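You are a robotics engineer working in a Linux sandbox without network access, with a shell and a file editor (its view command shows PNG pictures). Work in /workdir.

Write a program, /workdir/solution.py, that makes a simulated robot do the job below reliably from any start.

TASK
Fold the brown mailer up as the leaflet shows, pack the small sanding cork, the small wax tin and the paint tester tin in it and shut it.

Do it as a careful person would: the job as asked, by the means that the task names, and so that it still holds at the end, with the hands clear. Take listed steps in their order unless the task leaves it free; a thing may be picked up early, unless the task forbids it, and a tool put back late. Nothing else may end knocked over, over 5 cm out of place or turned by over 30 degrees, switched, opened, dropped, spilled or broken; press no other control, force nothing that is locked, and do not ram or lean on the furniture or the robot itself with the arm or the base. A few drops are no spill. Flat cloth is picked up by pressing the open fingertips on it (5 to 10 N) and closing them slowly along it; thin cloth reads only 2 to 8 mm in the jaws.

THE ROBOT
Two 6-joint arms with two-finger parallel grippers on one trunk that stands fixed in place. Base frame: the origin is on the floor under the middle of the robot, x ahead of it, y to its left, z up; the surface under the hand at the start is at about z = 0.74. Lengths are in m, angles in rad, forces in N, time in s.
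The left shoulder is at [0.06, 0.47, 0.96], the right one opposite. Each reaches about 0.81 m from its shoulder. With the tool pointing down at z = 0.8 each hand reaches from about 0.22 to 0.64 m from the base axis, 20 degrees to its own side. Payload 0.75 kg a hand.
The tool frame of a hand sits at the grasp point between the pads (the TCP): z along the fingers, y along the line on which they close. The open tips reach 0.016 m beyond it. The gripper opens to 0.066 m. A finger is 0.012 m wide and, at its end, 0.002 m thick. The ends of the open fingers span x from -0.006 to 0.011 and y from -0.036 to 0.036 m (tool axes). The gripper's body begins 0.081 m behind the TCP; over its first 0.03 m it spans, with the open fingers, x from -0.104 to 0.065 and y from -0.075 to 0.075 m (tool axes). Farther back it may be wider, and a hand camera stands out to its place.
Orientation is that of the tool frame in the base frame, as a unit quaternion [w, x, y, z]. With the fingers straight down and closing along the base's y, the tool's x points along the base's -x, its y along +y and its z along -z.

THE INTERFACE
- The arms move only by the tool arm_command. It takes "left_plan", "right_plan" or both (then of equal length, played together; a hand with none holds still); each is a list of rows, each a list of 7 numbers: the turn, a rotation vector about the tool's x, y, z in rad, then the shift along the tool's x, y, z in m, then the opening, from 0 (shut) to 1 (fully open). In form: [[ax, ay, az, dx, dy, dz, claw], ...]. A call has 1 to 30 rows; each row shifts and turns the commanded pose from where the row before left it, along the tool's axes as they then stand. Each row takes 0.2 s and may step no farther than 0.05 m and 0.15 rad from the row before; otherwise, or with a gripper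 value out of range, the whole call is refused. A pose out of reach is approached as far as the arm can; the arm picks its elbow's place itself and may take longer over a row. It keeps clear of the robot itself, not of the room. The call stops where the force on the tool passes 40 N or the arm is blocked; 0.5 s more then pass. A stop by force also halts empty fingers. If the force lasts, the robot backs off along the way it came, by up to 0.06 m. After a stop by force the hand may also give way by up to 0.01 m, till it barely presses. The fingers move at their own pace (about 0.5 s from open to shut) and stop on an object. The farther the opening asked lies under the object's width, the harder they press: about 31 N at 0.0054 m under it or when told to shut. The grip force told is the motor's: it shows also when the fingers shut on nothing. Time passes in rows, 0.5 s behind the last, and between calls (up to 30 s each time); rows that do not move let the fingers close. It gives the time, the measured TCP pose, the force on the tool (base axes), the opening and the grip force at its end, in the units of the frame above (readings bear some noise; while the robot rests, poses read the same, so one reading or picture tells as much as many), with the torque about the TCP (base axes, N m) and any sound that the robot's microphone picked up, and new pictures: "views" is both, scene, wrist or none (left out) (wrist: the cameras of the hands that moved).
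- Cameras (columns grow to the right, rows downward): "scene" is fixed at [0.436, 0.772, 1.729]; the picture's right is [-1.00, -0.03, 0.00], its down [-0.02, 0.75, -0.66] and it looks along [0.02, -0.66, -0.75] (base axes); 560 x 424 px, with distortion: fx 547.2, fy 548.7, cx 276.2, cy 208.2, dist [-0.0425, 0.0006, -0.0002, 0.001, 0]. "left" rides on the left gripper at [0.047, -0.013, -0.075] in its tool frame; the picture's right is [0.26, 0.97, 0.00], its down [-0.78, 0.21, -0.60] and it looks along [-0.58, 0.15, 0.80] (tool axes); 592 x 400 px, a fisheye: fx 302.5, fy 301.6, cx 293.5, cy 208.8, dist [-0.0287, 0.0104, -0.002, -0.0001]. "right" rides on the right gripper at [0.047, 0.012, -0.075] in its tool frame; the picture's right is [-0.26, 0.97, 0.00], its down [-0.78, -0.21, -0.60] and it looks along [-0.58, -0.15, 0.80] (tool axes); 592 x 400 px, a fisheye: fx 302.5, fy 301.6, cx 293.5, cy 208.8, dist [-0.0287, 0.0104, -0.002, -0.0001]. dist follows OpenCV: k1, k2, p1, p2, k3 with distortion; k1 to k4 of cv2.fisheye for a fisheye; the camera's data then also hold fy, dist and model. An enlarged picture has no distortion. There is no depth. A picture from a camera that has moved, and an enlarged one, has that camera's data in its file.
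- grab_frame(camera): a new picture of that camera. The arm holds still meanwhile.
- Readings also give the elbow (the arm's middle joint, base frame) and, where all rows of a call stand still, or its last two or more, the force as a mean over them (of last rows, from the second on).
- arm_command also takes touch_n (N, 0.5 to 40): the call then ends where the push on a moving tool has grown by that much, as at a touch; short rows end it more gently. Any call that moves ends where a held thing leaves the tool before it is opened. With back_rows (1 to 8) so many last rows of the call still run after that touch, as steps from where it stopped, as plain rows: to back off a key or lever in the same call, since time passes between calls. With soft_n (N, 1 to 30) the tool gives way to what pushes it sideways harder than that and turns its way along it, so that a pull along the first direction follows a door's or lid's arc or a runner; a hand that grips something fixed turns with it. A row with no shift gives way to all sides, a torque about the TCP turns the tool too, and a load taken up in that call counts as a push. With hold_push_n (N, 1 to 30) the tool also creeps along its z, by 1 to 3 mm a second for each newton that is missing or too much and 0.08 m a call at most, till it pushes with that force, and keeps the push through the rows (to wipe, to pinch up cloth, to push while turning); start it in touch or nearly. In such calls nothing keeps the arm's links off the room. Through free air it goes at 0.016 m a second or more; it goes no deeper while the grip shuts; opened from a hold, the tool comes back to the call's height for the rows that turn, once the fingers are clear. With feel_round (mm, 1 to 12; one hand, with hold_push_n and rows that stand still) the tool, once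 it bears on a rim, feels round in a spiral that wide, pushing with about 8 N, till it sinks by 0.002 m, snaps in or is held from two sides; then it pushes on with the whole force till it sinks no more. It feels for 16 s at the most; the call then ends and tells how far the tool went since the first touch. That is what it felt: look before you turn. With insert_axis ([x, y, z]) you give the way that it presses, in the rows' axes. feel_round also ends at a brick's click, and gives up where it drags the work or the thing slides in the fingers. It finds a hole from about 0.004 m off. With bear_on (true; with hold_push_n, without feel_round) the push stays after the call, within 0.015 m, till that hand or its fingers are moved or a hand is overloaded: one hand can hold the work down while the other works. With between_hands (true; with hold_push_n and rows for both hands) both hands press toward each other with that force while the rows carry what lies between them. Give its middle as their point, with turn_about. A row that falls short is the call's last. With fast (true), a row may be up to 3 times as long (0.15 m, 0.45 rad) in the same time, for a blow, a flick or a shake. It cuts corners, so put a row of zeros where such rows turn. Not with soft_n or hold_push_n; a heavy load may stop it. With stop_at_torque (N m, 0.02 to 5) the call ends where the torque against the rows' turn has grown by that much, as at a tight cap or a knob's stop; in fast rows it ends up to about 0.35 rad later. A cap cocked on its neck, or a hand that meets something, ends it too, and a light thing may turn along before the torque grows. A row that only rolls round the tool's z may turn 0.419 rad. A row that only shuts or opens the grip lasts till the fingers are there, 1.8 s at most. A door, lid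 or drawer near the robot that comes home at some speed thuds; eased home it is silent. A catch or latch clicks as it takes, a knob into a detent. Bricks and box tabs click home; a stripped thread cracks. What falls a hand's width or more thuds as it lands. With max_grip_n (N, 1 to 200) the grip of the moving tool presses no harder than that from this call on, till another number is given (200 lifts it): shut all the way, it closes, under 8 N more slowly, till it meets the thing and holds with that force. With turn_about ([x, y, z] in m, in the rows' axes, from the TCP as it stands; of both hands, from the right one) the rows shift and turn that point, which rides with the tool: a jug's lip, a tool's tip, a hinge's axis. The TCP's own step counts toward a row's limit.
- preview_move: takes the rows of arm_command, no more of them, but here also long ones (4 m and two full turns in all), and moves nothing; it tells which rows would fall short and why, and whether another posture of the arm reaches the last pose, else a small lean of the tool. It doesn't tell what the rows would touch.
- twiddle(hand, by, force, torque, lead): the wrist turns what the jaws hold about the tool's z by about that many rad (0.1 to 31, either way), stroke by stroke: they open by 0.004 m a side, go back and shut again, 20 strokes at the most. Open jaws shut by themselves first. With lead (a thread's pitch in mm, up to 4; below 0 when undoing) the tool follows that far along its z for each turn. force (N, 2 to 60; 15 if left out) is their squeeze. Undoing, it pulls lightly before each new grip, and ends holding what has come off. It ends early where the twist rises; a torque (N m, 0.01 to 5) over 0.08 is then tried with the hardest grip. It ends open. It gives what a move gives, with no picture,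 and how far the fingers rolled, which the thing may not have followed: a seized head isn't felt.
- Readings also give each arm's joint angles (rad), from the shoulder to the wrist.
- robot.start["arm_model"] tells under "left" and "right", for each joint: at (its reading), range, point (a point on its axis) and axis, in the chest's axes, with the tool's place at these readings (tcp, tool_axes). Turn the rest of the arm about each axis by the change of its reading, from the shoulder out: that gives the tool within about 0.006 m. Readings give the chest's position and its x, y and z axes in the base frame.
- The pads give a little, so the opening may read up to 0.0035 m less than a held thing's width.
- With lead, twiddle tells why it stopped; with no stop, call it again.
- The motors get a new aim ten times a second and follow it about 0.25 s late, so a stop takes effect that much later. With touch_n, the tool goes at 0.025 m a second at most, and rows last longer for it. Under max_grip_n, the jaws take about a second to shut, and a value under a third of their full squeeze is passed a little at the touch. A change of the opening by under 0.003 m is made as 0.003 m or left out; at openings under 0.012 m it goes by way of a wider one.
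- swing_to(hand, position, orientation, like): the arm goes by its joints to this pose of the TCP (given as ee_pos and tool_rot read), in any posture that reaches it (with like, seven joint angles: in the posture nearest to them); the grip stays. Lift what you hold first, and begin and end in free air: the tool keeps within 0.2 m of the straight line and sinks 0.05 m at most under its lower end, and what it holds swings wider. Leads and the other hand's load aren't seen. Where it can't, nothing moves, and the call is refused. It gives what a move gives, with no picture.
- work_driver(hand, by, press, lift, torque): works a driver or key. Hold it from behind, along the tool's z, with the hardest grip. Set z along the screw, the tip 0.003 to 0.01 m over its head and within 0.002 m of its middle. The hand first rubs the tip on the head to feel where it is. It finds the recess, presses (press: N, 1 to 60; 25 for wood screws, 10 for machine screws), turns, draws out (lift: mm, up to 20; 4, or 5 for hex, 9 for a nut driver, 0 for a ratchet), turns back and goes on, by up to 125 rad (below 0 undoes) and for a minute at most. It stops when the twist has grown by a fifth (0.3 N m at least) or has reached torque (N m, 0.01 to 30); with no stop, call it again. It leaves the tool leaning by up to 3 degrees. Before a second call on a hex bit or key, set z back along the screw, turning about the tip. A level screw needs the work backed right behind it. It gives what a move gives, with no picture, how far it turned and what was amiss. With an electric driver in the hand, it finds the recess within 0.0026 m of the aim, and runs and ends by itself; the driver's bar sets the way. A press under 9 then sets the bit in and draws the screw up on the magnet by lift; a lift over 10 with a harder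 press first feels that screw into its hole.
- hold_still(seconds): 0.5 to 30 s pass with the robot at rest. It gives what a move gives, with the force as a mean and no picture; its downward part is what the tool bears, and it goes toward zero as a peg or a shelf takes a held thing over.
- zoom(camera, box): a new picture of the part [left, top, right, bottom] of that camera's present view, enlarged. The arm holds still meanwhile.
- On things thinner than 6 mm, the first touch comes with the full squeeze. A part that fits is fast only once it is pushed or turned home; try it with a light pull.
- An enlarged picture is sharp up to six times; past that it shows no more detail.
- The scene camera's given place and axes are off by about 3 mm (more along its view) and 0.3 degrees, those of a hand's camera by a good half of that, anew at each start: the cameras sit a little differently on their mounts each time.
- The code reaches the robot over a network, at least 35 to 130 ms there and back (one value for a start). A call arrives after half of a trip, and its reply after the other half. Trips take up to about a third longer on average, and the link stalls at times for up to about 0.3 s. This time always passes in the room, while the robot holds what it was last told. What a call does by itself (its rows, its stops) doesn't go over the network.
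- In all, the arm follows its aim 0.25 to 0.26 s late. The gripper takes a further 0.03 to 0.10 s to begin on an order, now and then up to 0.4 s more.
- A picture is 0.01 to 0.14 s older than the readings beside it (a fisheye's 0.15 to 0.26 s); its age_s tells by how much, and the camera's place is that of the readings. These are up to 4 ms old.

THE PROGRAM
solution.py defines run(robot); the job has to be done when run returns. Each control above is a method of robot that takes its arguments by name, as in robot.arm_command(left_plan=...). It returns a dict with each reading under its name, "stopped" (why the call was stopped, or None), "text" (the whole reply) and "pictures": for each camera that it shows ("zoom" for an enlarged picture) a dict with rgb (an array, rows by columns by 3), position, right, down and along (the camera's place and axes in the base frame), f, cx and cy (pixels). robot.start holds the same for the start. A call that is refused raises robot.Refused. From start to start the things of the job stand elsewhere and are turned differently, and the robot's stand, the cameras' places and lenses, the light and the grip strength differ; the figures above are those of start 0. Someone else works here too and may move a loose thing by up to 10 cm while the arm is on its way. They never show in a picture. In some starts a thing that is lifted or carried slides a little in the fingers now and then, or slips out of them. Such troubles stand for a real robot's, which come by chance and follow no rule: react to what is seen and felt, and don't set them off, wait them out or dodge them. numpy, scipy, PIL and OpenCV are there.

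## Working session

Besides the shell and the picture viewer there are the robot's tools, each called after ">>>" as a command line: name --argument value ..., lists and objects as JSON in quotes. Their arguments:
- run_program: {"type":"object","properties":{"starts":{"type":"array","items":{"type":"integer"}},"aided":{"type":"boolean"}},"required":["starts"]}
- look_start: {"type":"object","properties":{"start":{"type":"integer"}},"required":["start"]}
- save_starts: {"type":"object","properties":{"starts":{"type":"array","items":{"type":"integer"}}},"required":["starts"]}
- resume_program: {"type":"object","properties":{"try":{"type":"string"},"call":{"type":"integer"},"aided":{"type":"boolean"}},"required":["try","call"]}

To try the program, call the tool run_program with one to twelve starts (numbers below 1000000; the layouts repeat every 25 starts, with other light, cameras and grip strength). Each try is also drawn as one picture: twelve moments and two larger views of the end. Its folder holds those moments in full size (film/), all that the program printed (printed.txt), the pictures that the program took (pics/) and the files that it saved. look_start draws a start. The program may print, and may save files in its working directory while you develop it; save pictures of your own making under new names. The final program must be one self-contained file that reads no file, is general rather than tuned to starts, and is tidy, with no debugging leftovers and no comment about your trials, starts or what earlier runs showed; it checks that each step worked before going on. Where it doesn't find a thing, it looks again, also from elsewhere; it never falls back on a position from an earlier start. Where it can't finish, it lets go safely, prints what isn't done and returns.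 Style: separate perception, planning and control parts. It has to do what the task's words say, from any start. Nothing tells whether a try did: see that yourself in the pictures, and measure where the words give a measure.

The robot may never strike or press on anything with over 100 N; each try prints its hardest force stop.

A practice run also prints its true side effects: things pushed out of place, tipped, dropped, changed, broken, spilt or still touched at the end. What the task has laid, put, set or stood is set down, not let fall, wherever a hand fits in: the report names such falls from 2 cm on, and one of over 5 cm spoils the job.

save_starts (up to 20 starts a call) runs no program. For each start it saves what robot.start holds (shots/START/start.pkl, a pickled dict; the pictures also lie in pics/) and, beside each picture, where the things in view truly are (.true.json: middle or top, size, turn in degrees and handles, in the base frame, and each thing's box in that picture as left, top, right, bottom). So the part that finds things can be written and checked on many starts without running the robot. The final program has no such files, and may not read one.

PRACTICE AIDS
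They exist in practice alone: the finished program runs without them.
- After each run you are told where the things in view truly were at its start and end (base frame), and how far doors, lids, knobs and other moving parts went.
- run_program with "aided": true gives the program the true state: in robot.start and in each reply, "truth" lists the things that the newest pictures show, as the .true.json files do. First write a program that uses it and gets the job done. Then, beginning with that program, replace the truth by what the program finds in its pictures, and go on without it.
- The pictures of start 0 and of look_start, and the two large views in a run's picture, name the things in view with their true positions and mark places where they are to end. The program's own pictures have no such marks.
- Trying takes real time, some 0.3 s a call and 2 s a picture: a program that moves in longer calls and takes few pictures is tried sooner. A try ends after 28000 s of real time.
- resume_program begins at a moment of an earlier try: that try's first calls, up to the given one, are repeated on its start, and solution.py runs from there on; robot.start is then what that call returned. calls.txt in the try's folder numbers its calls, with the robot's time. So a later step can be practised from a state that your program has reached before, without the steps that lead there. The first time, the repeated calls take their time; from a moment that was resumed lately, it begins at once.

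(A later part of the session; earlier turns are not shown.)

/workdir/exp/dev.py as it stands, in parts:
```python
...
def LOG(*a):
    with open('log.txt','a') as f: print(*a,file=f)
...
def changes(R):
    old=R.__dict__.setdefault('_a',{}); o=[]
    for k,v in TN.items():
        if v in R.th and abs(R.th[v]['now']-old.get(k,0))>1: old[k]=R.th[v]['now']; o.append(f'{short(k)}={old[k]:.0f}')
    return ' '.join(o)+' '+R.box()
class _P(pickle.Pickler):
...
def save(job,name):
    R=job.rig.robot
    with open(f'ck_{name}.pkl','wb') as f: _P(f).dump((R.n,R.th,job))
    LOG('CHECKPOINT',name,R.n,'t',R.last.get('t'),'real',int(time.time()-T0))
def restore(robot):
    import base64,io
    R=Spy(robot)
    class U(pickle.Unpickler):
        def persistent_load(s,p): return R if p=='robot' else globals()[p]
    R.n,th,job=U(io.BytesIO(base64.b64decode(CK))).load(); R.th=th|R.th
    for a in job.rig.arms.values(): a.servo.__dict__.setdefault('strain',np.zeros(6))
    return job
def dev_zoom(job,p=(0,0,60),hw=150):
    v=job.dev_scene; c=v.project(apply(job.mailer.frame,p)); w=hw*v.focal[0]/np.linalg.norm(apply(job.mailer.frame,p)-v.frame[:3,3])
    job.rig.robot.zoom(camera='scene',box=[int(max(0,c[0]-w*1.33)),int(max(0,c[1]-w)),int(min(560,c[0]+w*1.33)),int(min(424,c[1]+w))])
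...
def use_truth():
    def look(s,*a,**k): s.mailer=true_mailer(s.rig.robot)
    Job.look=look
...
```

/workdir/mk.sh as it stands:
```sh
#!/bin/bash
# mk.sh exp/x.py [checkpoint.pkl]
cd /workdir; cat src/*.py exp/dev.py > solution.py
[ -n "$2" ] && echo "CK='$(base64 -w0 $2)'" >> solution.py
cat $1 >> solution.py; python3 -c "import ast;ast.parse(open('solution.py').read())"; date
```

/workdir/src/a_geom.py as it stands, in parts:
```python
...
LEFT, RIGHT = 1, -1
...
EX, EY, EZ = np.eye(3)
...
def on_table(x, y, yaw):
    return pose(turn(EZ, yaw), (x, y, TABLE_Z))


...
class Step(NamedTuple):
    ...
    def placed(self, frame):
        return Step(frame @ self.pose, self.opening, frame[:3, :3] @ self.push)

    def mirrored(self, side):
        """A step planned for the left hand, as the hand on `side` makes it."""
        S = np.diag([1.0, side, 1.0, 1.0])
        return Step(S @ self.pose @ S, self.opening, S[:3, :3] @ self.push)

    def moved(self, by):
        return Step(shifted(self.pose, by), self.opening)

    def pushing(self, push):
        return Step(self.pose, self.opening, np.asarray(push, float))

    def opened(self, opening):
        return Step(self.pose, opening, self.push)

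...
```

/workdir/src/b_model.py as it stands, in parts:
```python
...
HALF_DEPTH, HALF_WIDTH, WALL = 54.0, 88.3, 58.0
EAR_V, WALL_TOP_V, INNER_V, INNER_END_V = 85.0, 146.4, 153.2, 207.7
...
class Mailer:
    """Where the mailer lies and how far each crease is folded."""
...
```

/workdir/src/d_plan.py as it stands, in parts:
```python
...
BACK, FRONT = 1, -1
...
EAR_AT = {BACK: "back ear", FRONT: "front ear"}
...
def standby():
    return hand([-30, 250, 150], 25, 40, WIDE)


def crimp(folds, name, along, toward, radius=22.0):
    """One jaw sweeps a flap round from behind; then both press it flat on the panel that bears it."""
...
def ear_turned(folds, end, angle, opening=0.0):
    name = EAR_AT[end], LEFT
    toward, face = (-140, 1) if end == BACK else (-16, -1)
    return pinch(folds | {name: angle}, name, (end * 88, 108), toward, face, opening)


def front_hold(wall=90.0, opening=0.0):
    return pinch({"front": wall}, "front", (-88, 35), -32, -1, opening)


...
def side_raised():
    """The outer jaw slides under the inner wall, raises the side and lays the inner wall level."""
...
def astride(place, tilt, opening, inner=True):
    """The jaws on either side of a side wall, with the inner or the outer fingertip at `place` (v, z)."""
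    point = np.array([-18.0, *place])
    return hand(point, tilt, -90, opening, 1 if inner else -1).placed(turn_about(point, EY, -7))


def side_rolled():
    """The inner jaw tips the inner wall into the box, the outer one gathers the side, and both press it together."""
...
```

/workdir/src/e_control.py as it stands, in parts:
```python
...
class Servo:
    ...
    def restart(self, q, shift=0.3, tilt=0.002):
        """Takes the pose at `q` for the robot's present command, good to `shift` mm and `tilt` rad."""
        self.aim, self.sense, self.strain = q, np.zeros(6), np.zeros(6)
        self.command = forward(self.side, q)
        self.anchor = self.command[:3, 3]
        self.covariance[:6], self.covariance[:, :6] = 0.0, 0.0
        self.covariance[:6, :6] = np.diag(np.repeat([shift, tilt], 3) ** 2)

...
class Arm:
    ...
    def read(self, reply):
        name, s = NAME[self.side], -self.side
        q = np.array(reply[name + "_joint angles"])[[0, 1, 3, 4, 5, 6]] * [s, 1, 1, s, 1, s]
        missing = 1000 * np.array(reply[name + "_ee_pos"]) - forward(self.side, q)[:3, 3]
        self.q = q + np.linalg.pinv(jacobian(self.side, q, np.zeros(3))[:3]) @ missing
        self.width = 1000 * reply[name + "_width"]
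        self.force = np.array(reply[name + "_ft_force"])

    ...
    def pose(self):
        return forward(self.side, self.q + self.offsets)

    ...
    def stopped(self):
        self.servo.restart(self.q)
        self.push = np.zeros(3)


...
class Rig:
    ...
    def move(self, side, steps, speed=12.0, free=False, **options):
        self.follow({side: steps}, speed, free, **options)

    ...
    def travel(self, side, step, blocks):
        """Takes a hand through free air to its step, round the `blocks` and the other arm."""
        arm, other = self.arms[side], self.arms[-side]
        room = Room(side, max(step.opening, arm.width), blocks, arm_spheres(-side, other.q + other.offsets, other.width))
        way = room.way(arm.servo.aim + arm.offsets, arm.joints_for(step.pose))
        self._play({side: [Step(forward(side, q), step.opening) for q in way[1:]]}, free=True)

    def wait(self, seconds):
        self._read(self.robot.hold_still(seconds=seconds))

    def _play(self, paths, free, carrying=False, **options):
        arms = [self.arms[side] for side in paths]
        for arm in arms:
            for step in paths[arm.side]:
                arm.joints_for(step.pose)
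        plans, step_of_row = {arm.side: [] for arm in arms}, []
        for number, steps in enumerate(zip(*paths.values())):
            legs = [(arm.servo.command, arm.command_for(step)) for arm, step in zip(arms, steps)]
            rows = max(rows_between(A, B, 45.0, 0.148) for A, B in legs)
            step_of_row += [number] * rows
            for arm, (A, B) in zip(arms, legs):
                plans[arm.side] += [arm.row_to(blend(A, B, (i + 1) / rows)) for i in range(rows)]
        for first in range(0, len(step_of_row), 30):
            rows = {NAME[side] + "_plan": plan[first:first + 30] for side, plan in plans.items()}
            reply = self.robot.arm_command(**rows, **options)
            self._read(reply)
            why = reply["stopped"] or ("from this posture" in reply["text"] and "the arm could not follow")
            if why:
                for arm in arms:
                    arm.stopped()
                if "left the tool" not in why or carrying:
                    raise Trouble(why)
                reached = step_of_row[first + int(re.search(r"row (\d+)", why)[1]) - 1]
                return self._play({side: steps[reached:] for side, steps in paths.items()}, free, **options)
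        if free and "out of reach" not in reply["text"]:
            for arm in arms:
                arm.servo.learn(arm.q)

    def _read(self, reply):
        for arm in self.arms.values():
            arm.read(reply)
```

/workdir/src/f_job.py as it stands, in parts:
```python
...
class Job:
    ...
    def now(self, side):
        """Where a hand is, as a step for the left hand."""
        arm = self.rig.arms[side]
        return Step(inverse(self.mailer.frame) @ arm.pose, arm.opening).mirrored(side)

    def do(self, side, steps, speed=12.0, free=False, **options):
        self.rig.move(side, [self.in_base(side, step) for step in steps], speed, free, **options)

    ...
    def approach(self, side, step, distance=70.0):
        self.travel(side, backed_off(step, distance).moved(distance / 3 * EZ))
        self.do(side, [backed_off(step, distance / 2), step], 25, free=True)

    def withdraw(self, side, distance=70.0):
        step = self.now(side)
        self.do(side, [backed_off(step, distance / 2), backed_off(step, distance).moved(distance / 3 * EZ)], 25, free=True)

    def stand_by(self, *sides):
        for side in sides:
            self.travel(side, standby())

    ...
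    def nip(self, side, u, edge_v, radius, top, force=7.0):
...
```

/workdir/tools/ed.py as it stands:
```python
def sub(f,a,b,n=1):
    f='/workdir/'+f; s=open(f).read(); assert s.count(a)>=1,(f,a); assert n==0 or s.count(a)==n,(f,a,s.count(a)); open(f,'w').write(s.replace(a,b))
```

```bash
cd /workdir && cat exp/dev.py
```

```text
# ---- development helpers (never in the final program)
import pickle,os,time
T0=time.time()
np.set_printoptions(precision=1,suppress=True,linewidth=200)
class Spy:
    def __init__(s,robot,n0=0): s.r=robot; s.start=robot.start; s.Refused=robot.Refused; s.n=n0; s.last=robot.start; s.th={}; s._t(robot.start)
    def _t(s,r):
        for t in r.get('truth',[]): s.th[t['name'].replace('brown mailer ','')]=dict(t,n=s.n)
    def __getattr__(s,k):
        def f(**kw):
            s.n+=1; r=getattr(s.r,k)(**kw); s.last=r; s._t(r)
            ex={a:b for a,b in r.items() if a not in('text','t','truth','pictures','stops so far') and not a.startswith(('stopped ','left_','right_','chest','left joints','right joints')) and b}
            if ex: LOG('  call',s.n,str(ex)[:190])
            return r
        return f
    def ang(s,*names):
        return ' '.join(f"{n}={s.th[n]['now']:.0f}{'' if s.th[n]['n']==s.n else '?'}" for n in (names or [k for k,v in s.th.items() if abs(v.get('now',0))>1]) if n in s.th)
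    def box(s):
        t=s.th['brown mailer']; b=np.r_[np.array(t['centre'])*1000,t['yaw'],t['tilt']]
        if abs(b-s.__dict__.get('_b',0)).max()<1.5: return ''
        s._b=b; return 'box %d %d %d yaw %d tilt %d'%tuple(b)
def LOG(*a):
    with open('log.txt','a') as f: print(*a,file=f)
_half=[(-101.5,0),(-104.5,7.4),(-112,10.5),(-112,85),(-109.2,85),(-108.2,109.3),(-93.7,133.7),(-61,133.7),(-57,129.7),(-55,129.7),(-55,146.2),(-51,146.2),(-48,207.7),(-39,207.7),(-37,210.7),(-20,210.7),(-18,207.7),(18,207.7),(20,210.7),(37,210.7),(39,207.7),(48,207.7),(51,146.2),(55,146.2),(55,129.7),(57,129.7),(61,133.7),(93.7,133.7),(108.2,109.3),(109.2,85),(112,85),(112,77),(114,77),(116,87.3),(122.3,97.3),(130.7,107),(143,116.7),(158,125.3),(191.7,125.3),(208.5,77),(216,77),(216,72.3),(246.7,72.3),(254.4,70.8),(260.8,66.4),(265.2,60),(266.7,52.3)]
def _outline():
    poly=np.array(_half+[(u,-v) for u,v in _half[:0:-1]]); P=[];N=[]
    for a,b in zip(poly,np.roll(poly,-1,0)):
        L=np.linalg.norm(b-a); n=int(L/4)
        if L>=9:
            for s in (np.arange(n)+.5)/n: P.append([*(a+(b-a)*s),CARD]); N.append(np.array([-(b-a)[1],(b-a)[0],0])/L)
    return np.array(P),np.array(N)
def match_flat(view,M):
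    P,N=_outline(); T=np.cross(N,EZ)
    im=cv2.GaussianBlur(view.rgb.astype(np.float32),(0,0),0.7); s=im.sum(2); dm=im[...,0]-im[...,2]; ch=dm/(s+60)
    ok=cv2.erode((cv2.GaussianBlur(s,(0,0),2)>230).astype(np.uint8),np.ones((7,7))).astype(np.float32)
    C0=inverse(M)@view.frame; x=np.zeros(6)
    for it,rng in enumerate([40,40,40,30,20,12,8,5,4,4]):
        C=C0@nudge(x); p=view.project(P,C); t=unit(view.project(P+T*.1,C)-p); n=np.c_[-t[:,1],t[:,0]]
        n*=np.sign(((view.project(P+N*.1,C)-p)*n).sum(1))[:,None]
        ds=np.arange(-rng,rng+.1,.25 if rng<10 else 1); q=p[:,None]+n[:,None]*ds[None,:,None]
        I=ch if rng>10 else dm/500
        g=(sample(I,q-n[:,None]*1.2)-sample(I,q+n[:,None]*1.2))*sample(ok,q)
        j=g.argmax(1); good=(g.max(1)>0.03)&(j>0)&(j<len(ds)-1); tg=p+n*ds[j][:,None]
        f=lambda x: np.r_[((view.project(P[good],C0@nudge(x))-tg[good])*n[good]).sum(1),x[:3]/(.3 if it<3 else 3 if it<6 else 100)]
        r=least_squares(f,x,loss='cauchy',f_scale=max(0.5,rng/8),x_scale=[1]*3+[.005]*3); x=r.x
    return P[good],tg[good],n[good],np.median(abs(r.fun))
def tool(point,along,closing,at=TIP):
    z=unit(along); y=unit(np.asarray(closing,float)-z*(z@np.asarray(closing,float))); R=np.stack([np.cross(y,z),y,z],1)
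    return pose(R,np.asarray(point,float)-R@at)
def lean(az,tilt): return np.array([cosd(az)*sind(tilt),sind(az)*sind(tilt),-cosd(tilt)])
def flat(az): return np.array([cosd(az),sind(az),0])
def mount0(side):
    r=unit([.257*side,.966,0]); a=unit([-.577,.153*side,.802]); r=unit(r-a*(a@r)); return pose(np.stack([r,np.cross(a,r),a],1),[47.3,-12.5*side,-75.8])
def dev_calibrate(rig,M):
    obs=[]; c=apply(M,[50,0,0])
    for side in (RIGHT,LEFT):
        rig.swing({-side:Step(tool([300,-side*330,980],-EZ,flat(90+side*30)),66)})
        az=heading(c-shoulder(side))
        for roll,laz,tilt,hgt in ((-85,-20,15,140),(-40,50,30,90),(0,0,5,150),(20,-55,32,90),(85,20,15,140)):
            T=tool([0,0,0],lean(az+laz,tilt),flat(az+90+roll)); d=T[:3,2]+.6*(T@mount0(side))[:3,2]
            T=Step(shifted(T,c+d/d[2]*hgt),66); rig.swing({side:T})
            v=View(rig.robot.grab_frame(camera=NAME[side])['pictures'][NAME[side]],rig.arms[side].pose@mount0(side)) if rig.wait(.5) is None else 0
            P,tg,n,e=match_flat(v,M)
            if e<.35: obs.append((side,rig.arms[side].q.copy(),v,P,tg,n))
    sig=np.tile([.03]*6+[1.7]*3+[.003]*3,2)
    def res(x):
        o=[x/sig*1.5]
        for side,q,v,P,tg,n in obs:
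            y=x[:12] if side==LEFT else x[12:]
            o.append(((v.project(apply(M,P),forward(side,q+y[:6])@mount0(side)@nudge(y[6:]))-tg)*n).sum(1))
        return np.concatenate(o)
    x=least_squares(res,np.zeros(24),x_scale=sig,loss='soft_l1',f_scale=3).x
    r=least_squares(res,x,x_scale=sig,loss='soft_l1'); LOG('calib',len(obs),r.x/sig,np.median(abs(r.fun)))
    for side,y in zip(SIDES,r.x.reshape(2,12)): rig.arms[side].offsets=y[:6]; rig.arms[side].mount=mount0(side)@nudge(y[6:])
TN={'front':'front wall','back':'back wall','lid':'lid','tuck':'tuck flap'}
for _s in SIDES:
    for _a,_b in (('front ear',)*2,('back ear',)*2,('outer','outer wall'),('top','wall top'),('inner','inner wall'),('wing','lid wing')): TN[_a,_s]=NAME[_s]+' '+_b
def short(n): return n if isinstance(n,str) else ''.join(w[0] for w in n[0].split())+'LR'[n[1]<0]
def true_mailer(R):
    t=R.th['brown mailer']; return Mailer(on_table(t['centre'][0]*1000,t['centre'][1]*1000,t['yaw']+90),{k:R.th[v]['now'] for k,v in TN.items() if v in R.th})
def changes(R):
    old=R.__dict__.setdefault('_a',{}); o=[]
    for k,v in TN.items():
        if v in R.th and abs(R.th[v]['now']-old.get(k,0))>1: old[k]=R.th[v]['now']; o.append(f'{short(k)}={old[k]:.0f}')
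    return ' '.join(o)+' '+R.box()
class _P(pickle.Pickler):
    def persistent_id(s,o):
        if isinstance(o,Spy): return 'robot'
        if isinstance(o,type) and globals().get(o.__name__) is o and o.__module__==Rig.__module__: return o.__name__
def save(job,name):
    R=job.rig.robot
    with open(f'ck_{name}.pkl','wb') as f: _P(f).dump((R.n,R.th,job))
    LOG('CHECKPOINT',name,R.n,'t',R.last.get('t'),'real',int(time.time()-T0))
def restore(robot):
    import base64,io
    R=Spy(robot)
    class U(pickle.Unpickler):
        def persistent_load(s,p): return R if p=='robot' else globals()[p]
    R.n,th,job=U(io.BytesIO(base64.b64decode(CK))).load(); R.th=th|R.th
    for a in job.rig.arms.values(): a.servo.__dict__.setdefault('strain',np.zeros(6))
    return job
def dev_zoom(job,p=(0,0,60),hw=150):
    v=job.dev_scene; c=v.project(apply(job.mailer.frame,p)); w=hw*v.focal[0]/np.linalg.norm(apply(job.mailer.frame,p)-v.frame[:3,3])
    job.rig.robot.zoom(camera='scene',box=[int(max(0,c[0]-w*1.33)),int(max(0,c[1]-w)),int(min(560,c[0]+w*1.33)),int(min(424,c[1]+w))])
SG=np.array([100,600,400,30,150,30.])
def _hook():
    do=Job.do
    def f(s,side,steps,*a,**k):
        try: do(s,side,steps,*a,**k)
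        finally:
            R=s.rig.robot; A=s.rig.arms[side]; Q=s.mailer.frame[:3,:3].T*np.array([[1],[side],[1]])
            ch=changes(R)
            if ch.strip() or np.linalg.norm(A.miss)>4: LOG(R.n,NAME[side][0],apply(steps[-1].pose,TIP).round().astype(int),'miss',Q@A.miss,'f',Q@(A.push+np.linalg.lstsq(jacobian(side,A.q)[:3].T/SG[:,None],A.servo.STIFFNESS*(A.servo.aim-A.q)/SG,rcond=None)[0]),'w%.0f'%A.width,ch)
    Job.do=f
_hook()
def use_truth():
    def look(s,*a,**k): s.mailer=true_mailer(s.rig.robot)
    Job.look=look
def dev_start(robot):
    job=Job(Spy(robot)); job.dev_scene=View(robot.start['pictures']['scene']); job.dev_scene.rgb=None
    return job
THN={'cork':'small sanding cork','wax':'small wax tin','paint':'paint tester tin'}
def thing(j,n): t=j.rig.robot.th[THN[n]]; return t['centre'][0]*1000,t['centre'][1]*1000,t['yaw']
def carry_thing(j,side,A,B,w,tilt=0,up=60):
    a=at_thing(A,tilt,66); b=at_thing(B,tilt,0); r=j.rig
    r.swing({side:a.moved(70*EZ)}); r.move(side,[a],20,free=True); r.move(side,[a.opened(0)]); LOG('grip',r.arms[side].width)
    r.move(side,[a.opened(0).moved(up*EZ),b.moved(up*EZ)],30); r.move(side,[b.moved(12*EZ)],15); r.move(side,[b],6); LOG('down',r.arms[side].miss,r.arms[side].force)
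    r.move(side,[b.opened(w+5)]); r.move(side,[b.opened(w+5).moved(up*EZ)],15,free=True)
def relocate(j,side,to):
    s=pinch(j.mailer.folds,'front',(-90,35),0,-1,30); j.approach(side,s); j.do(side,[s.opened(0)])
    j.rig.move(side,[s.opened(0).mirrored(side).placed(to)],15); j.look(); j.do(side,[j.now(side).opened(30)]); j.withdraw(side); j.look()
def _ob(j): return [block(on_table(*thing(j,n)),(-35,-35,0),(35,35,26)) for n in THN]+[block(np.eye(4),(620,-600,700),(900,200,1000))]
Job.other_blocks=_ob
```

```bash
cd /workdir && for f in 13 14 15 18 19; do echo "#### e$f"; cat exp/e$f.py; done
```

```text
#### e13
def run(robot):
    use_truth(); j=restore(robot)
    st=hand([0,20,CARD],30,0,WIDE).resting_at(CARD); st=j.press(RIGHT,st,5)
    j.rig.move(RIGHT,[st.mirrored(RIGHT).placed(on_table(315,0,0))],8); j.look(); j.withdraw(RIGHT); j.look(); j.stand_by(RIGHT)
    j.press(LEFT,floor_hold(BACK),20); j.look(); save(j,'held')
    for i in range(4):
        j.nip(RIGHT,78,EAR_END_V,49,36); j.look()
        if j.mailer.folds['back ear',RIGHT]>6: break
    j.withdraw(RIGHT); save(j,'ear')
    s=under_ear(BACK); j.approach(RIGHT,s[0])
    j.do(RIGHT,s[1:4],6)
    for t in s[4:]: j.do(RIGHT,[t],6)
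    dev_zoom(j)
    for A in ((35,50),(65,80),(95,)): j.do(RIGHT,wall_between_jaws(BACK,A))
    dev_zoom(j); j.do(RIGHT,wall_between_jaws(BACK,(70,50,30))); j.withdraw(RIGHT,100); j.withdraw(LEFT,100); j.look(); dev_zoom(j); save(j,'back1')
    j.press(LEFT,side_hold(BACK)); j.look()
    a0=j.mailer.folds['back']-10
    if a0<20: return
    j.approach(RIGHT,wall_over(BACK,[a0])[0],100)
    for A in ((60,75),(90,105),(120,135),(150,165)): j.do(RIGHT,wall_over(BACK,A))
    dev_zoom(j); j.do(RIGHT,wall_over(BACK,(145,125,105,85,65))); j.withdraw(RIGHT,100); j.look(); dev_zoom(j); save(j,'back2')
#### e14
def overbend(j,end,top,hold,mid,fin):
    f=j.mailer.folds; W=WALL_AT[end]; M0=j.mailer.frame
    s=ear_held(end,f[W],f[EAR_AT[end],RIGHT],36); j.approach(RIGHT,s); j.do(RIGHT,[s.opened(0)])
    loc=lambda a,M,e=None: ear_held(end,a,e).mirrored(RIGHT).placed(inverse(M0)@M).mirrored(RIGHT)
    A=np.linspace(f[W],top,11)[1:]
    for B in (A[:5],A[5:]): j.do(RIGHT,[loc(a,blend(M0,mid,np.interp(a,[60,120],[0,1]))) for a in B])
    if hold: j.rig.wait(hold)
    j.do(RIGHT,[loc(a,mid) for a in (130,118,105)]+[loc(94,mid,-10),loc(84,mid,-5)]); j.do(RIGHT,[loc(84,fin,-5)])
    j.do(RIGHT,[j.now(RIGHT).opened(36)]); j.withdraw(RIGHT,80); j.look()
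def run(robot):
    use_truth(); j=restore(robot); j.look(); j.stand_by(LEFT)
    overbend(j,BACK,146,10,on_table(380,0,12),on_table(440,0,0)); j.stand_by(LEFT,RIGHT); dev_zoom(j); save(j,'back2')
    j.press(LEFT,floor_hold(FRONT),20); j.look()
    for i in range(4):
        j.nip(RIGHT,-78,EAR_END_V,49,36); j.look()
        if j.mailer.folds['front ear',RIGHT]>6: break
    j.withdraw(RIGHT)
    s=under_ear(FRONT); j.approach(RIGHT,s[0]); j.do(RIGHT,s[1:4],8); j.do(RIGHT,s[4:])
    j.do(RIGHT,wall_raised(FRONT,(15,30,45,58))); j.do(RIGHT,wall_raised(FRONT,(42,25))); j.do(RIGHT,[j.now(RIGHT).opened(36)]); j.withdraw(RIGHT); j.withdraw(LEFT,100); j.look(); save(j,'front1')
    overbend(j,FRONT,146,10,on_table(440,0,0),on_table(420,0,0)); j.stand_by(LEFT,RIGHT); dev_zoom(j); save(j,'front2')
#### e15
def do_side(j,side):
    j.press(-side,box_hold(),18); j.look()
    for i in range(4):
        j.nip(side,-8,INNER_END_V,58,46); j.look(); f=j.mailer.folds
        if f['top',side]+f['inner',side]>7: break
    j.withdraw(side)
    S=side_raised(); j.approach(side,S[0]); j.do(side,S[1:4],8)
    for a,b in ((4,7),(7,9),(9,12)): j.do(side,S[a:b])
    S=side_rolled(); j.do(side,S[:7]); j.do(side,S[7:10]); j.do(side,S[10:12]); j.do(side,S[12:])
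    j.do(side,[S[12].opened(20)]); j.withdraw(side); j.stand_by(side); j.withdraw(-side); j.stand_by(-side); j.look(); dev_zoom(j)
def run(robot):
    use_truth(); j=restore(robot); j.look()
    for end in (FRONT,BACK):
        f=j.mailer.folds; W=WALL_AT[end]
        s=ear_held(end,f[W],f[EAR_AT[end],RIGHT],24); j.approach(RIGHT,s); j.do(RIGHT,[s.opened(0)]+[ear_held(end,a) for a in (92,105,120,138)])
        j.do(RIGHT,[ear_pressed(end,a) for a in (147,156,165)],4); j.rig.wait(3)
        j.do(RIGHT,[ear_pressed(end,150).pushing([0,0,0])]+[ear_held(end,a) for a in (135,120,105)]+[ear_held(end,92,-5),ear_held(end,92,-5,24)]); j.withdraw(RIGHT); j.look(); j.stand_by(RIGHT)
    save(j,'walls')
    for side in (RIGHT,LEFT):
        j.press(-side,side_hold(1),12); j.look()
        for end in (BACK,FRONT):
            f=j.mailer.folds; e=f[EAR_AT[end],side]; j.approach(side,ear_turned(f,end,e,24))
            j.do(side,[ear_turned(f,end,a) for a in (e,*np.linspace(e,122,7))]); j.rig.wait(6)
            j.do(side,[ear_turned(f,end,a) for a in (100,80,68)]+[ear_turned(f,end,68,24)]); j.withdraw(side); j.look()
        j.withdraw(-side); j.stand_by(LEFT,RIGHT)
    dev_zoom(j); save(j,'ears')
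    do_side(j,LEFT); save(j,'side1')
    if j.mailer.folds['inner',LEFT]>70: do_side(j,RIGHT); save(j,'side2')
#### e18
def hold_front(j,side,to):
    s=front_hold(j.mailer.folds['front'],30); j.approach(side,s); j.do(side,[s.opened(0),front_hold()])
    j.rig.move(side,[front_hold().mirrored(side).placed(to)],15); j.mailer=Mailer(to,j.mailer.folds); j.do(side,[front_hold().pushing(-16*EZ)]); j.look()
def let_go(j,side): j.do(side,[j.now(side).opened(26)]); j.withdraw(side); j.look()
def raise_side(j,side):
    for i in range(4):
        j.nip(side,-10,INNER_END_V,58,46); j.look(); f=j.mailer.folds
        if f['top',side]+f['inner',side]>7: break
    j.withdraw(side)
    S=side_raised(); j.approach(side,S[0]); j.do(side,S[1:4],8)
    for a,b in ((4,7),(7,9),(9,12)): j.do(side,S[a:b])
    j.rig.wait(4); j.do(side,S[10:5:-1]); j.withdraw(side); j.look()
def roll(j,side):
    S=side_rolled(); j.travel(side,S[0].moved([0,35,5]))
    for a,b in ((0,3),(3,4),(4,5),(5,7),(7,8),(8,9),(9,10),(10,11),(11,12),(12,13)):
        j.do(side,S[a:b])
        if j.rig.arms[side].miss[2]>14: break
    dev_zoom(j,(0,0,40),110); j.do(side,[j.now(side).opened(40)]); j.withdraw(side,90); j.look(); j.stand_by(side); j.look()
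    return j.mailer.folds['inner',side]>70
def run(robot):
    use_truth(); j=restore(robot); j.look(); side=LEFT
    hold_front(j,-side,on_table(425,-40*side,0)); raise_side(j,side); save(j,'raised')
    if not roll(j,side):
        let_go(j,-side); f=j.mailer.folds; e=f['back ear',-side]; j.approach(-side,ear_turned(f,BACK,e,24))
        s=ear_turned(f|{'back':91},BACK,e); j.do(-side,[ear_turned(f,BACK,e),s,s.pushing(-10*EZ)]); j.look(); save(j,'earhold'); roll(j,side)
    let_go(j,-side); j.stand_by(-side); dev_zoom(j); save(j,'side1')
#### e19
def hold_front(j,side,to):
    s=front_hold(j.mailer.folds['front'],30); j.approach(side,s); j.do(side,[s.opened(0),front_hold()])
    j.rig.move(side,[front_hold().mirrored(side).placed(to)],15); j.mailer=Mailer(to,j.mailer.folds); j.do(side,[front_hold().pushing(-16*EZ)]); j.look()
def let_go(j,side): j.do(side,[j.now(side).opened(26)]); j.withdraw(side); j.look()
def raise_side(j,side):
    for i in range(4):
        j.nip(side,-10,INNER_END_V,58,46); j.look(); f=j.mailer.folds
        if f['top',side]+f['inner',side]>7: break
    j.withdraw(side)
    S=side_raised(); j.approach(side,S[0]); j.do(side,S[1:4],8)
    for a,b in ((4,7),(7,9),(9,12)): j.do(side,S[a:b])
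    j.rig.wait(4); j.do(side,S[10:5:-1]); j.withdraw(side); j.look()
def roll(j,side):
    S=side_rolled(); j.travel(side,S[0].moved([0,35,5]))
    for a,b in ((0,3),(3,4),(4,5),(5,7),(7,8),(8,9),(9,10),(10,11),(11,12),(12,13)):
        j.do(side,S[a:b])
        if j.rig.arms[side].miss[2]>14: break
    dev_zoom(j,(0,0,40),110); j.do(side,[j.now(side).opened(40)]); j.withdraw(side,90); j.look(); j.stand_by(side); j.look()
    return j.mailer.folds['inner',side]>70
def do_crimp(j,side,end):
    f=j.mailer.folds; E=(EAR_AT[end],LEFT); S=crimp(f|{E:f[EAR_AT[end],side]},E,end*88,-90-end*30)
    j.approach(side,S[0],40); j.do(side,S[1:6]); j.do(side,S[6:-1]+[S[-1].opened(9)]); j.do(side,S[-2::-1]); j.withdraw(side,40); j.look()
def run(robot):
    use_truth(); j=restore(robot); j.look(); side=LEFT
    hold_front(j,-side,on_table(425,-30*side,0)); do_crimp(j,side,BACK); do_crimp(j,side,FRONT); dev_zoom(j); raise_side(j,side); save(j,'raised')
    let_go(j,-side); f=j.mailer.folds; e=f['back ear',-side]; j.approach(-side,ear_turned(f,BACK,e,24))
    s=ear_turned(f|{'back':90},BACK,e); j.do(-side,[ear_turned(f,BACK,e),s,s.pushing(-10*EZ)]); j.look(); save(j,'earhold'); roll(j,side)
    let_go(j,-side); j.stand_by(-side); dev_zoom(j); save(j,'side1')
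```

```bash
cd /workdir && cat runs/036_start19/log.txt; ls runs/036_start19 runs/036_start19/pics; cat tools/clear.py tools/opt.py; cat tools/s7.py
```

```text
175 r [-61  35  35] miss [0.7 0.3 0.6] f [-0.2 -0.1  1.3] w30 front=78 back=75 feL=70 beL=71 feR=71 beR=70 box 426 -4 742 yaw -91 tilt 0
176 r [-54  35  35] miss [ 0.6 -0.1  0.8] f [ 0.2 -0.6  0. ] w2 front=90 
178 r [-54  35  35] miss [-1.1 -0.2  0.7] f [  2.   -2.2 -12.4] w2 front=87 box 425 -31 741 yaw -90 tilt 0
181 l [61 76 35] miss [ 4.5  4.4 -0.9] f [-0.7 -0.9  0. ] w34 back=73 beL=125 
182 l [62 64 34] miss [ 5.6  4.4 -0.5] f [ 0.3 -2.  -0.8] w9 back=67 beL=167 wL=2 
183 l [ 64 103  34] miss [ 0.3 -0.1  0.7] f [ 0.6 -0.6 -0.7] w26 beL=89 
187 l [-53  76  35] miss [ 2.9  2.9 -0.4] f [ 0.6 -2.6 -1. ] w33 feL=114 
188 l [-55  64  35] miss [ 4.   4.1 -2.6] f [-1.4 -0.3  2. ] w9 feL=164 box 426 -33 742 yaw -90 tilt 0
189 l [-57 103  35] miss [ 1.2 -0.7 -0.1] f [0. 0. 1.] w26 feL=88 
197 l [-10 159  37] miss [ 0.1  3.5 -3.2] f [ 0.2 -3.7 -1.1] w63 front=88 tL=18 iL=26 
198 l [-10 178  44] miss [ 0.2  0.7 -0.3] f [-0.5  0.6  1.5] w62 tL=3 iL=8 
202 l [-15 155  31] miss [-0.1  1.5 -0.1] f [ 0.4 -1.  -1.2] w62 oL=4 tL=6 iL=10 
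203 l [-18 120  96] miss [ 0.2  2.9 -2.4] f [ 0.1 -1.3 -1.5] w62 oL=48 tL=8 iL=12 
204 l [-20  60 110] miss [ 2.7  3.1 -0.3] f [-0.  -1.5 -1.4] w62 feL=90 beL=91 oL=90 
205 l [-20  43  91] miss [3.5 1.5 3.3] f [ 1.5 -3.2 -2.4] w62 beL=98 tL=58 iL=22 
207 l [-18 120  96] miss [0.  0.9 1.1] f [ 3.  -3.7 -3.1] w62 feL=88 beL=89 oL=50 tL=32 iL=9 
CHECKPOINT raised 208 t 424.5 real 139
209 r [-54  33  35] miss [-0.3  0.8 -0.4] f [ 1.2 -1.7 -1.4] w26 front=84 
213 r [32 93 35] miss [-2.4  1.7 -2.7] f [ 4.9 -3.9 -8.3] w2 back=92 beR=68 box 432 -34 742 yaw -93 tilt 1
CHECKPOINT earhold 213 t 433.5 real 154
215 l [-17 102  71] miss [3.2 5.5 0.2] f [-0.9 -0.5  0.6] w61 oL=85 tL=44 iL=14 wL=-5 oR=1 
216 l [-17  96  59] miss [4.5 4.6 2.4] f [ 1.9 -3.4 -5. ] w61 feL=89 oL=88 tL=56 iL=19 wL=-4 
217 l [-17  98  51] miss [5.3 0.8 6.7] f [-0.6 -0.5 -4.8] w62 tL=65 iL=20 
218 l [-17  85  53] miss [6.5 5.  4.2] f [ 1.  -2.8 -5.2] w40 feL=88 oL=82 tL=80 wL=-1 
219 l [-18  76  51] miss [7.7 6.8 7.3] f [ 1.9 -4.4 -7.1] w29  
220 l [-18  78  43] miss [7.8 2.8 8.9] f [ 0.5 -2.1 -6.8] w26 feL=90 oL=85 tL=83 iL=32 
221 l [-18  80  34] miss [6.5 1.5 5.9] f [ 0.5 -1.5 -5.1] w16 beL=90 oL=90 tL=91 iL=69 
  call 222 {'stopped': 'stopped in row 1 (left hand): the held thing left the tool; the commanded pose is now the measured one'}
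223 l [-18  82  24] miss [ 5.4 -0.7  8.5] f [-0.4 -0.1 -5. ] w17 iL=71 
224 l [-18  83  14] miss [ 6.7 -3.  17.3] f [  3.6  -3.8 -14.2] w17  box 434 -36 741 yaw -93 tilt 0
226 l [-11  80  31] miss [ 2.8 -3.9 12.1] f [  2.9  -2.5 -10.1] w40 feL=88 oL=84 tL=74 iL=51 beR=66 box 435 -35 742 yaw -95 tilt 0
227 l [-22  79 162] miss [ 2.  -1.2 12.4] f [ 1.3 -0.9 -7.4] w40 back=91 lid=-1 iL=38 beR=68 box 432 -36 742 yaw -92 tilt 0
229 r [28 93 33] miss [ 4.4 -2.1 13.1] f [  7.7  -7.  -12.5] w26 back=81 tL=51 
230 r [-10 108 123] miss [ 5.3 -2.1 15.5] f [  8.2  -7.8 -14.7] w26  
CHECKPOINT side1 232 t None real 225
runs/036_start19:
calls.txt
ck_earhold.pkl
ck_raised.pkl
ck_side1.pkl
film
film.png
log.txt
pics
printed.txt
solution.py

runs/036_start19/pics:
219_zoom.json
219_zoom.png
238_zoom.json
238_zoom.png
275_zoom.json
275_zoom.png
282_zoom.json
282_zoom.png
# offline clearance checker
import glob
exec(''.join(open(f).read() for f in sorted(glob.glob('/workdir/src/*.py'))))
from scipy.spatial import ConvexHull
import itertools
np.set_printoptions(precision=1,suppress=True,linewidth=200)
class Hull:
    def __init__(s,pts,d=6):
        pts=np.array(pts,float); h=ConvexHull(pts); s.eq=np.unique(np.round(h.equations,5),axis=0); P=[pts]
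        for t in h.simplices:
            for a,b in ((0,1),(1,2),(0,2)):
                a,b=pts[t[a]],pts[t[b]]; P.append(np.linspace(a,b,int(np.linalg.norm(a-b)/d)+2))
        P=np.vstack(P); _,i=np.unique(np.round(P/(d*.6)),axis=0,return_index=True); s.P=np.vstack([pts,P[i]]); s.c=pts.mean(0); s.r=np.linalg.norm(pts-s.c,axis=1).max(); s.pts=pts; s.tri=h.simplices
    def sd(s,P): return (P@s.eq[:,:3].T+s.eq[:,3]).max(1)
def box(x,y,z): return list(itertools.product(x,y,z))
_sec=[(16,(-2.5,8.5),(0,2)),(2.5,(-7,11),(.3,7)),(-32,(-21,18),(4,22.3)),(-55,(-28,28),(6.5,26)),(-77,(-28,28),(6.5,26))]
FING={j:[Hull(box(a[1],np.array(a[2])*j,[a[0]])+box(b[1],np.array(b[2])*j,[b[0]]),4) for a,b in zip(_sec,_sec[1:])] for j in (1,-1)}
BODY={s:dict(rail=Hull(box((-19,19),(-75,75),(-100,-77))),body=Hull(box((-30,30),(-33,33),(-225,-100)),10),d405=Hull(box((-115,-65),(-25,25),(-140,-96))),brk=Hull(box((-70,-19),(-10,10),(-125,-100))),cam=Hull(box((40,65),(-12.5*s-14,-12.5*s+14),(-92,-70))+box([19],(-8,8),(-100,-85)))) for s in SIDES}
FORE=Hull(box((-28,28),(-28,28),(-300,0)),14)
PH={n:Hull([(*p,z) for p in P.polygon for z in (0,CARD)],4) for n,P in PANELS.items()}
PLAT=Hull(box((0,180),(-600,600),(790,833)),15)
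def hand_parts(side,step):
    T=step.pose; o=[(('tip' if i==0 else 'fing')+'+-'[j<0],h,T@pose(p=(0,j*step.opening/2,0))) for j in (1,-1) for i,h in enumerate(FING[j])]
    o+=[(n,h,T) for n,h in BODY[side].items()]
    q=solve_arm(side,T)
    if q is not None: o.append(('fore',FORE,pose(_rz(q[0])@_ry(q[1]+q[2]),apply(T,[0,0,-200]))))
    return o
def nm(n): return n if isinstance(n,str) else n[0].replace(' ','_')+'LR'[n[1]<0]
def card_parts(m): return [(nm(n),PH[n],m.frame@m.placement(n)) for n in PANELS]
def dist(A,B,lim):
    out={}
    for na,ha,Ta in A:
        for nb,hb,Tb in B:
            T=inverse(Tb)@Ta
            if hb.sd(apply(T,ha.c)[None])[0]-ha.r>lim: continue
            d=hb.sd(apply(T,ha.P)).min()
            if d>lim: continue
            d2=ha.sd(apply(inverse(T),hb.P)).min(); d=min(d,d2) if min(d,d2)<0 else max(d,d2)
            if d<lim: out[na,nb]=min(d,out.get((na,nb),99))
    return out
def check(title,frames,lim=8,skip=(),quiet=False):
    "frames: list of (mailer,{side:step in base frame})"
    worst={}; Q={s:[] for s in SIDES}
    def put(k,d,i):
        if d<worst.get(k,(99,))[0]: worst[k]=(d,i)
    for i,(m,st) in enumerate(frames):
        C=card_parts(m); H={s:hand_parts(s,t) for s,t in st.items()}
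        for s in H:
            L='LR'[s<0]; q=solve_arm(s,st[s].pose)
            if q is None: put((L,'UNREACH'),-99,i)
            else: Q[s].append(np.r_[np.linalg.norm(apply(st[s].pose,[0,0,-200])-shoulder(s)),np.degrees(q[3:])])
            for (a,b),d in dist(H[s],C,lim).items():
                if not (a.startswith('tip') and b in skip): put((L+a,b),d,i)
            for (a,b),d in dist(H[s],[('plat',PLAT,np.eye(4))],25).items(): put((L+a,b),d-15,i)
            for n,h,T in H[s]:
                z=apply(T,h.pts)[:,2].min()-TABLE_Z
                if z<lim and not n.startswith('tip'): put((L+n,'table'),z,i)
        if len(H)==2:
            for (a,b),d in dist(H[LEFT],H[RIGHT],lim+10).items(): put(('L'+a,'R'+b),d-10,i)
    if not quiet:
        print('##',title,*[f"| {'LR'[s<0]} reach {np.max(q,0)[0]:.0f} q345 {np.min(q,0)[1:].round()}..{np.max(q,0)[1:].round()}" for s,q in Q.items() if q])
        print('   ',', '.join(f'{a}/{b} {d:.0f}@{i}' for (a,b),(d,i) in sorted(worst.items(),key=lambda t:t[1])[:12]))
    return worst,Q
# parameter search for strokes
import os; os.environ['OMP_NUM_THREADS']='1'; os.environ['OPENBLAS_NUM_THREADS']='1'
exec(open('/workdir/tools/clear.py').read())
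import multiprocessing as mp
def rate(frames,ign=(),tips=(),lim=14):
    "frames: (mailer,{side:step in base}); ign: panels fingers may touch; tips: panels tips may touch. Returns sorted margins"
    w,Q=check('',frames,lim=lim,skip=tuple(tips)+tuple(ign),quiet=True)
    c=[(round(float(d),1),f'{a}/{b}@{i}') for (a,b),(d,i) in w.items() if not (a[1:4] in('fin','tip') and b in ign)]
    c=[(((d*2+4 if d>0 else d*8+4) if n[1:4] in('fin','tip') and '/plat' not in n else d),n) for d,n in c]
    for s,q in Q.items():
        if not q: continue
        q=np.array(q); L='LR'[s<0]
        c+=[((q[:,2].min()-12)*.8,L+'sing'),((125-q[:,2].max())*1.2,L+'q5'),((175-abs(q[:,[1,3]]).max())*.8,L+'q46'),((603-q[:,0].max())/2,L+'reach')]
        if len(q)>1 and abs(np.diff(q[:,1:],axis=0)).max()>150: c.append((-30,L+'flip'))
    return sorted((round(float(d),1),n) for d,n in c)
def cost(c,lim=14): return sum(max(0,lim-d)**2*(1 if i==0 else .25) for i,(d,n) in enumerate(c))
def _ev(p): 
    c=_F(**p); return cost(c)+_REG(p),c
def optimise(F,space,n=240,rounds=5,seed=0,top=3,reg=lambda p:0,init=()):
    global _F,_REG; _F=F; _REG=reg; rng=np.random.default_rng(seed); R=[]
    with mp.Pool() as pool:
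        for r in range(rounds):
            P=list(init) if r==0 else []
            for i in range(n if r==0 else n//2):
                if r==0: P.append({k:(v[rng.integers(len(v))] if isinstance(v,list) else round(rng.uniform(*v))) for k,v in space.items()})
                else:
                    b=R[min(int(rng.exponential(4)),len(R)-1)][2]
                    P.append({k:(b[k] if isinstance(v,list) else round(np.clip(b[k]+rng.normal()*(v[1]-v[0])*.2/r,*v))) for k,v in space.items()})
            R+=[(*e,p) for e,p in zip(pool.map(_ev,P),P)]; R.sort(key=lambda t:t[0])
    for e,c,p in R[:top]: print('%.0f'%e,' '.join(f'{k}={v}' for k,v in p.items()),[x for x in c[:4] if x[0]<14])
    return R[0][2]
def B(m,side,s): return s.mirrored(side).placed(m.frame)
exec(open('/workdir/tools/opt.py').read())
for P in ((425,-40,0),(425,0,0),(400,0,0)):
  for end in (BACK,FRONT):
    E=(EAR_AT[end],1)
    for skew in (30,40,50,65):
        m=Mailer(on_table(*P),{'front':90,'back':76}|{(e,s):70 for e in EAR_AT.values() for s in SIDES}); S=crimp(m.folds,E,end*88,-90-end*skew)
        print(P,end,skew,rate([(m.folded({E:a}),{LEFT:B(m,LEFT,s),RIGHT:B(m,RIGHT,front_hold())}) for a,s in zip((70,70,70,72,88,104,120,140,157,172),[backed_off(S[0],40)]+S)],ign=(nm(E),'front'),tips=('back',))[:3])
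```

View /workdir/runs/036_start19/film.png

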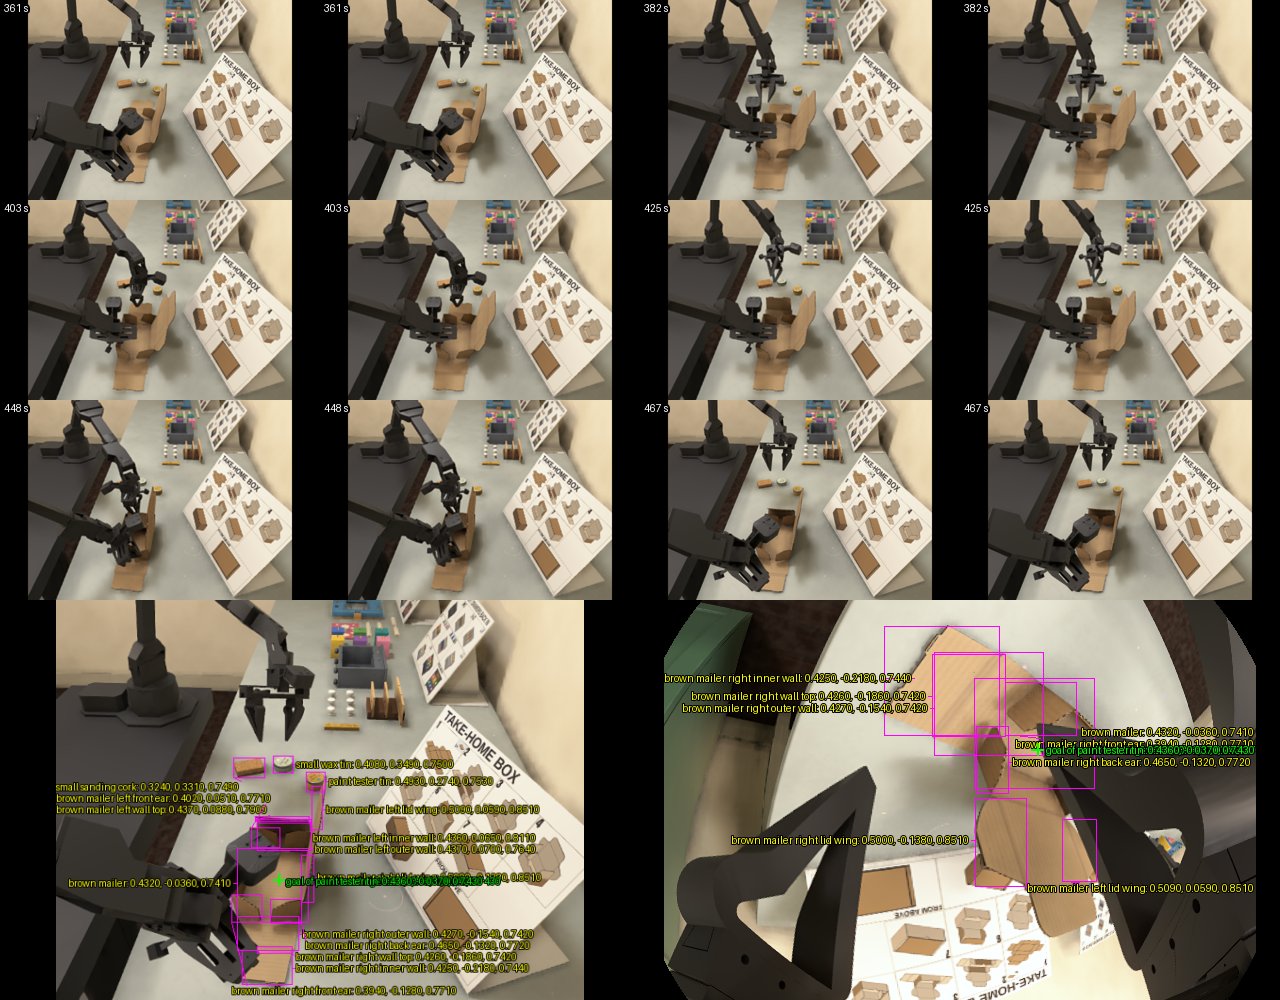

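```bash
cd /workdir && tail -25 runs/036_start19/calls.txt | cut -c1-260; cat runs/036_start19/printed.txt | tail -30 | cut -c1-400
```

```text
208 424.5 s arm_command
209 425.3 s arm_command
210 426.9 s arm_command
211 430.0 s arm_command
212 431.6 s arm_command
213 433.5 s arm_command
214 440.1 s arm_command
215 442.9 s arm_command
216 443.8 s arm_command
217 444.6 s arm_command
218 445.5 s arm_command
219 446.3 s arm_command
220 447.6 s arm_command
221 449.0 s arm_command
222 450.7 s arm_command
223 451.5 s arm_command
224 452.8 s arm_command
225 452.8 s zoom
226 453.8 s arm_command
227 455.6 s arm_command
228 460.5 s arm_command
229 461.5 s arm_command
230 463.2 s arm_command
231 467.2 s arm_command
232 467.2 s zoom
```

```bash
cd /workdir
cat > exp/e20.py <<'E'
def hold_front(j,side,to):
    s=front_hold(j.mailer.folds['front'],30); j.approach(side,s); j.do(side,[s.opened(0),front_hold()])
    j.rig.move(side,[front_hold().mirrored(side).placed(to)],15); j.mailer=Mailer(to,j.mailer.folds); j.do(side,[front_hold().pushing(-16*EZ)]); j.look()
def let_go(j,side): j.do(side,[j.now(side).opened(26)]); j.withdraw(side); j.look()
def raise_side(j,side):
    for i in range(4):
        j.nip(side,-10,INNER_END_V,58,46); j.look(); f=j.mailer.folds
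        if f['top',side]+f['inner',side]>7: break
    j.withdraw(side)
    S=side_raised(); j.approach(side,S[0]); j.do(side,S[1:4],8)
    for a,b in ((4,7),(7,9),(9,12)): j.do(side,S[a:b])
    j.rig.wait(4); j.do(side,S[10:5:-1]); j.withdraw(side); j.look()
def roll(j,side):
    S=side_rolled(); j.travel(side,S[0].moved([0,35,5]))
    for a,b in ((0,3),(3,5),(5,7),(7,8),(8,9),(9,10)): j.do(side,S[a:b])
    for z in (30,18):
        s=astride((HALF_WIDTH-2.4,z),0,0,False); j.do(side,[s]); j.rig.wait(1); LOG('pinch',z,j.rig.robot.last.get('sound'),changes(j.rig.robot),j.rig.arms[side].width)
        j.do(side,[s.opened(22)]); j.look()
        if j.mailer.folds['inner',side]>85: break
        j.do(side,[s.opened(22).moved(-12*EZ)])
    j.do(side,[j.now(side).opened(40)]); j.withdraw(side,90); j.look(); j.stand_by(side); j.look()
    return j.mailer.folds['inner',side]>70
def do_crimp(j,side,end):
    f=j.mailer.folds; E=(EAR_AT[end],LEFT); S=crimp(f|{E:f[EAR_AT[end],side]},E,end*88,-90-end*30)
    j.approach(side,S[0],40); j.do(side,S[1:6]); j.do(side,S[6:-1]+[S[-1].opened(9)]); j.do(side,S[-2::-1]); j.withdraw(side,40); j.look()
def run(robot):
    use_truth(); j=restore(robot); j.look(); side=LEFT; R=j.rig.robot
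    let_go(j,-side); f=j.mailer.folds; e=f['back ear',-side]; j.approach(-side,ear_turned(f,BACK,e,24))
    s=ear_turned(f|{'back':87},BACK,e); j.do(-side,[ear_turned(f,BACK,e),s,s.pushing(-8*EZ)]); j.look(); ok=roll(j,side)
    let_go(j,-side); j.stand_by(-side); dev_zoom(j); save(j,'side1')
    r=R.preview_move(left_plan=[[0,0,0,0,0,0,1]]); LOG(r['text'][:600])
    A=j.rig.arms[LEFT]; C=A.servo.command; p0=A.pose[:3,3]
    try:
        r=R.swing_to(hand='left',position=list(C[:3,3]/1000),orientation=list(np.roll(Rotation.from_matrix(C[:3,:3]).as_quat(),1))); j.rig._read(r); LOG(r['text'][:200],r['t'],A.pose[:3,3]-p0)
        for d in (20,-20): j.do(LEFT,[standby().moved(d*EZ)]); LOG(A.miss)
    except Exception as e: LOG(e)
    if ok:
        side=RIGHT; hold_front(j,-side,on_table(425,-30*side,0)); do_crimp(j,side,BACK); do_crimp(j,side,FRONT); raise_side(j,side); save(j,'raised2'); roll(j,side)
        let_go(j,-side); j.stand_by(-side); dev_zoom(j); save(j,'side2')
E
python3 - <<'E'
exec(open('/workdir/tools/ed.py').read())
sub('/workdir/src/e_control.py','''                for arm in arms:
                    arm.stopped()''','''                for arm in self.arms.values():
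                    arm.stopped()''')
sub('/workdir/src/e_control.py','''        self.servo.restart(self.q)
        self.push''','''        self.servo.restart(self.q, 6.0, 0.025)
        self.push''')
E
./mk.sh exp/e20.py runs/036_start19/ck_raised.pkl
```

```text
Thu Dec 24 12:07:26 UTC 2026Traceback (most recent call last):
  File "<stdin>", line 2, in <module>
  File "<string>", line 2, in sub
FileNotFoundError: [Errno 2] No such file or directory: '/workdir//workdir/src/e_control.py'
```

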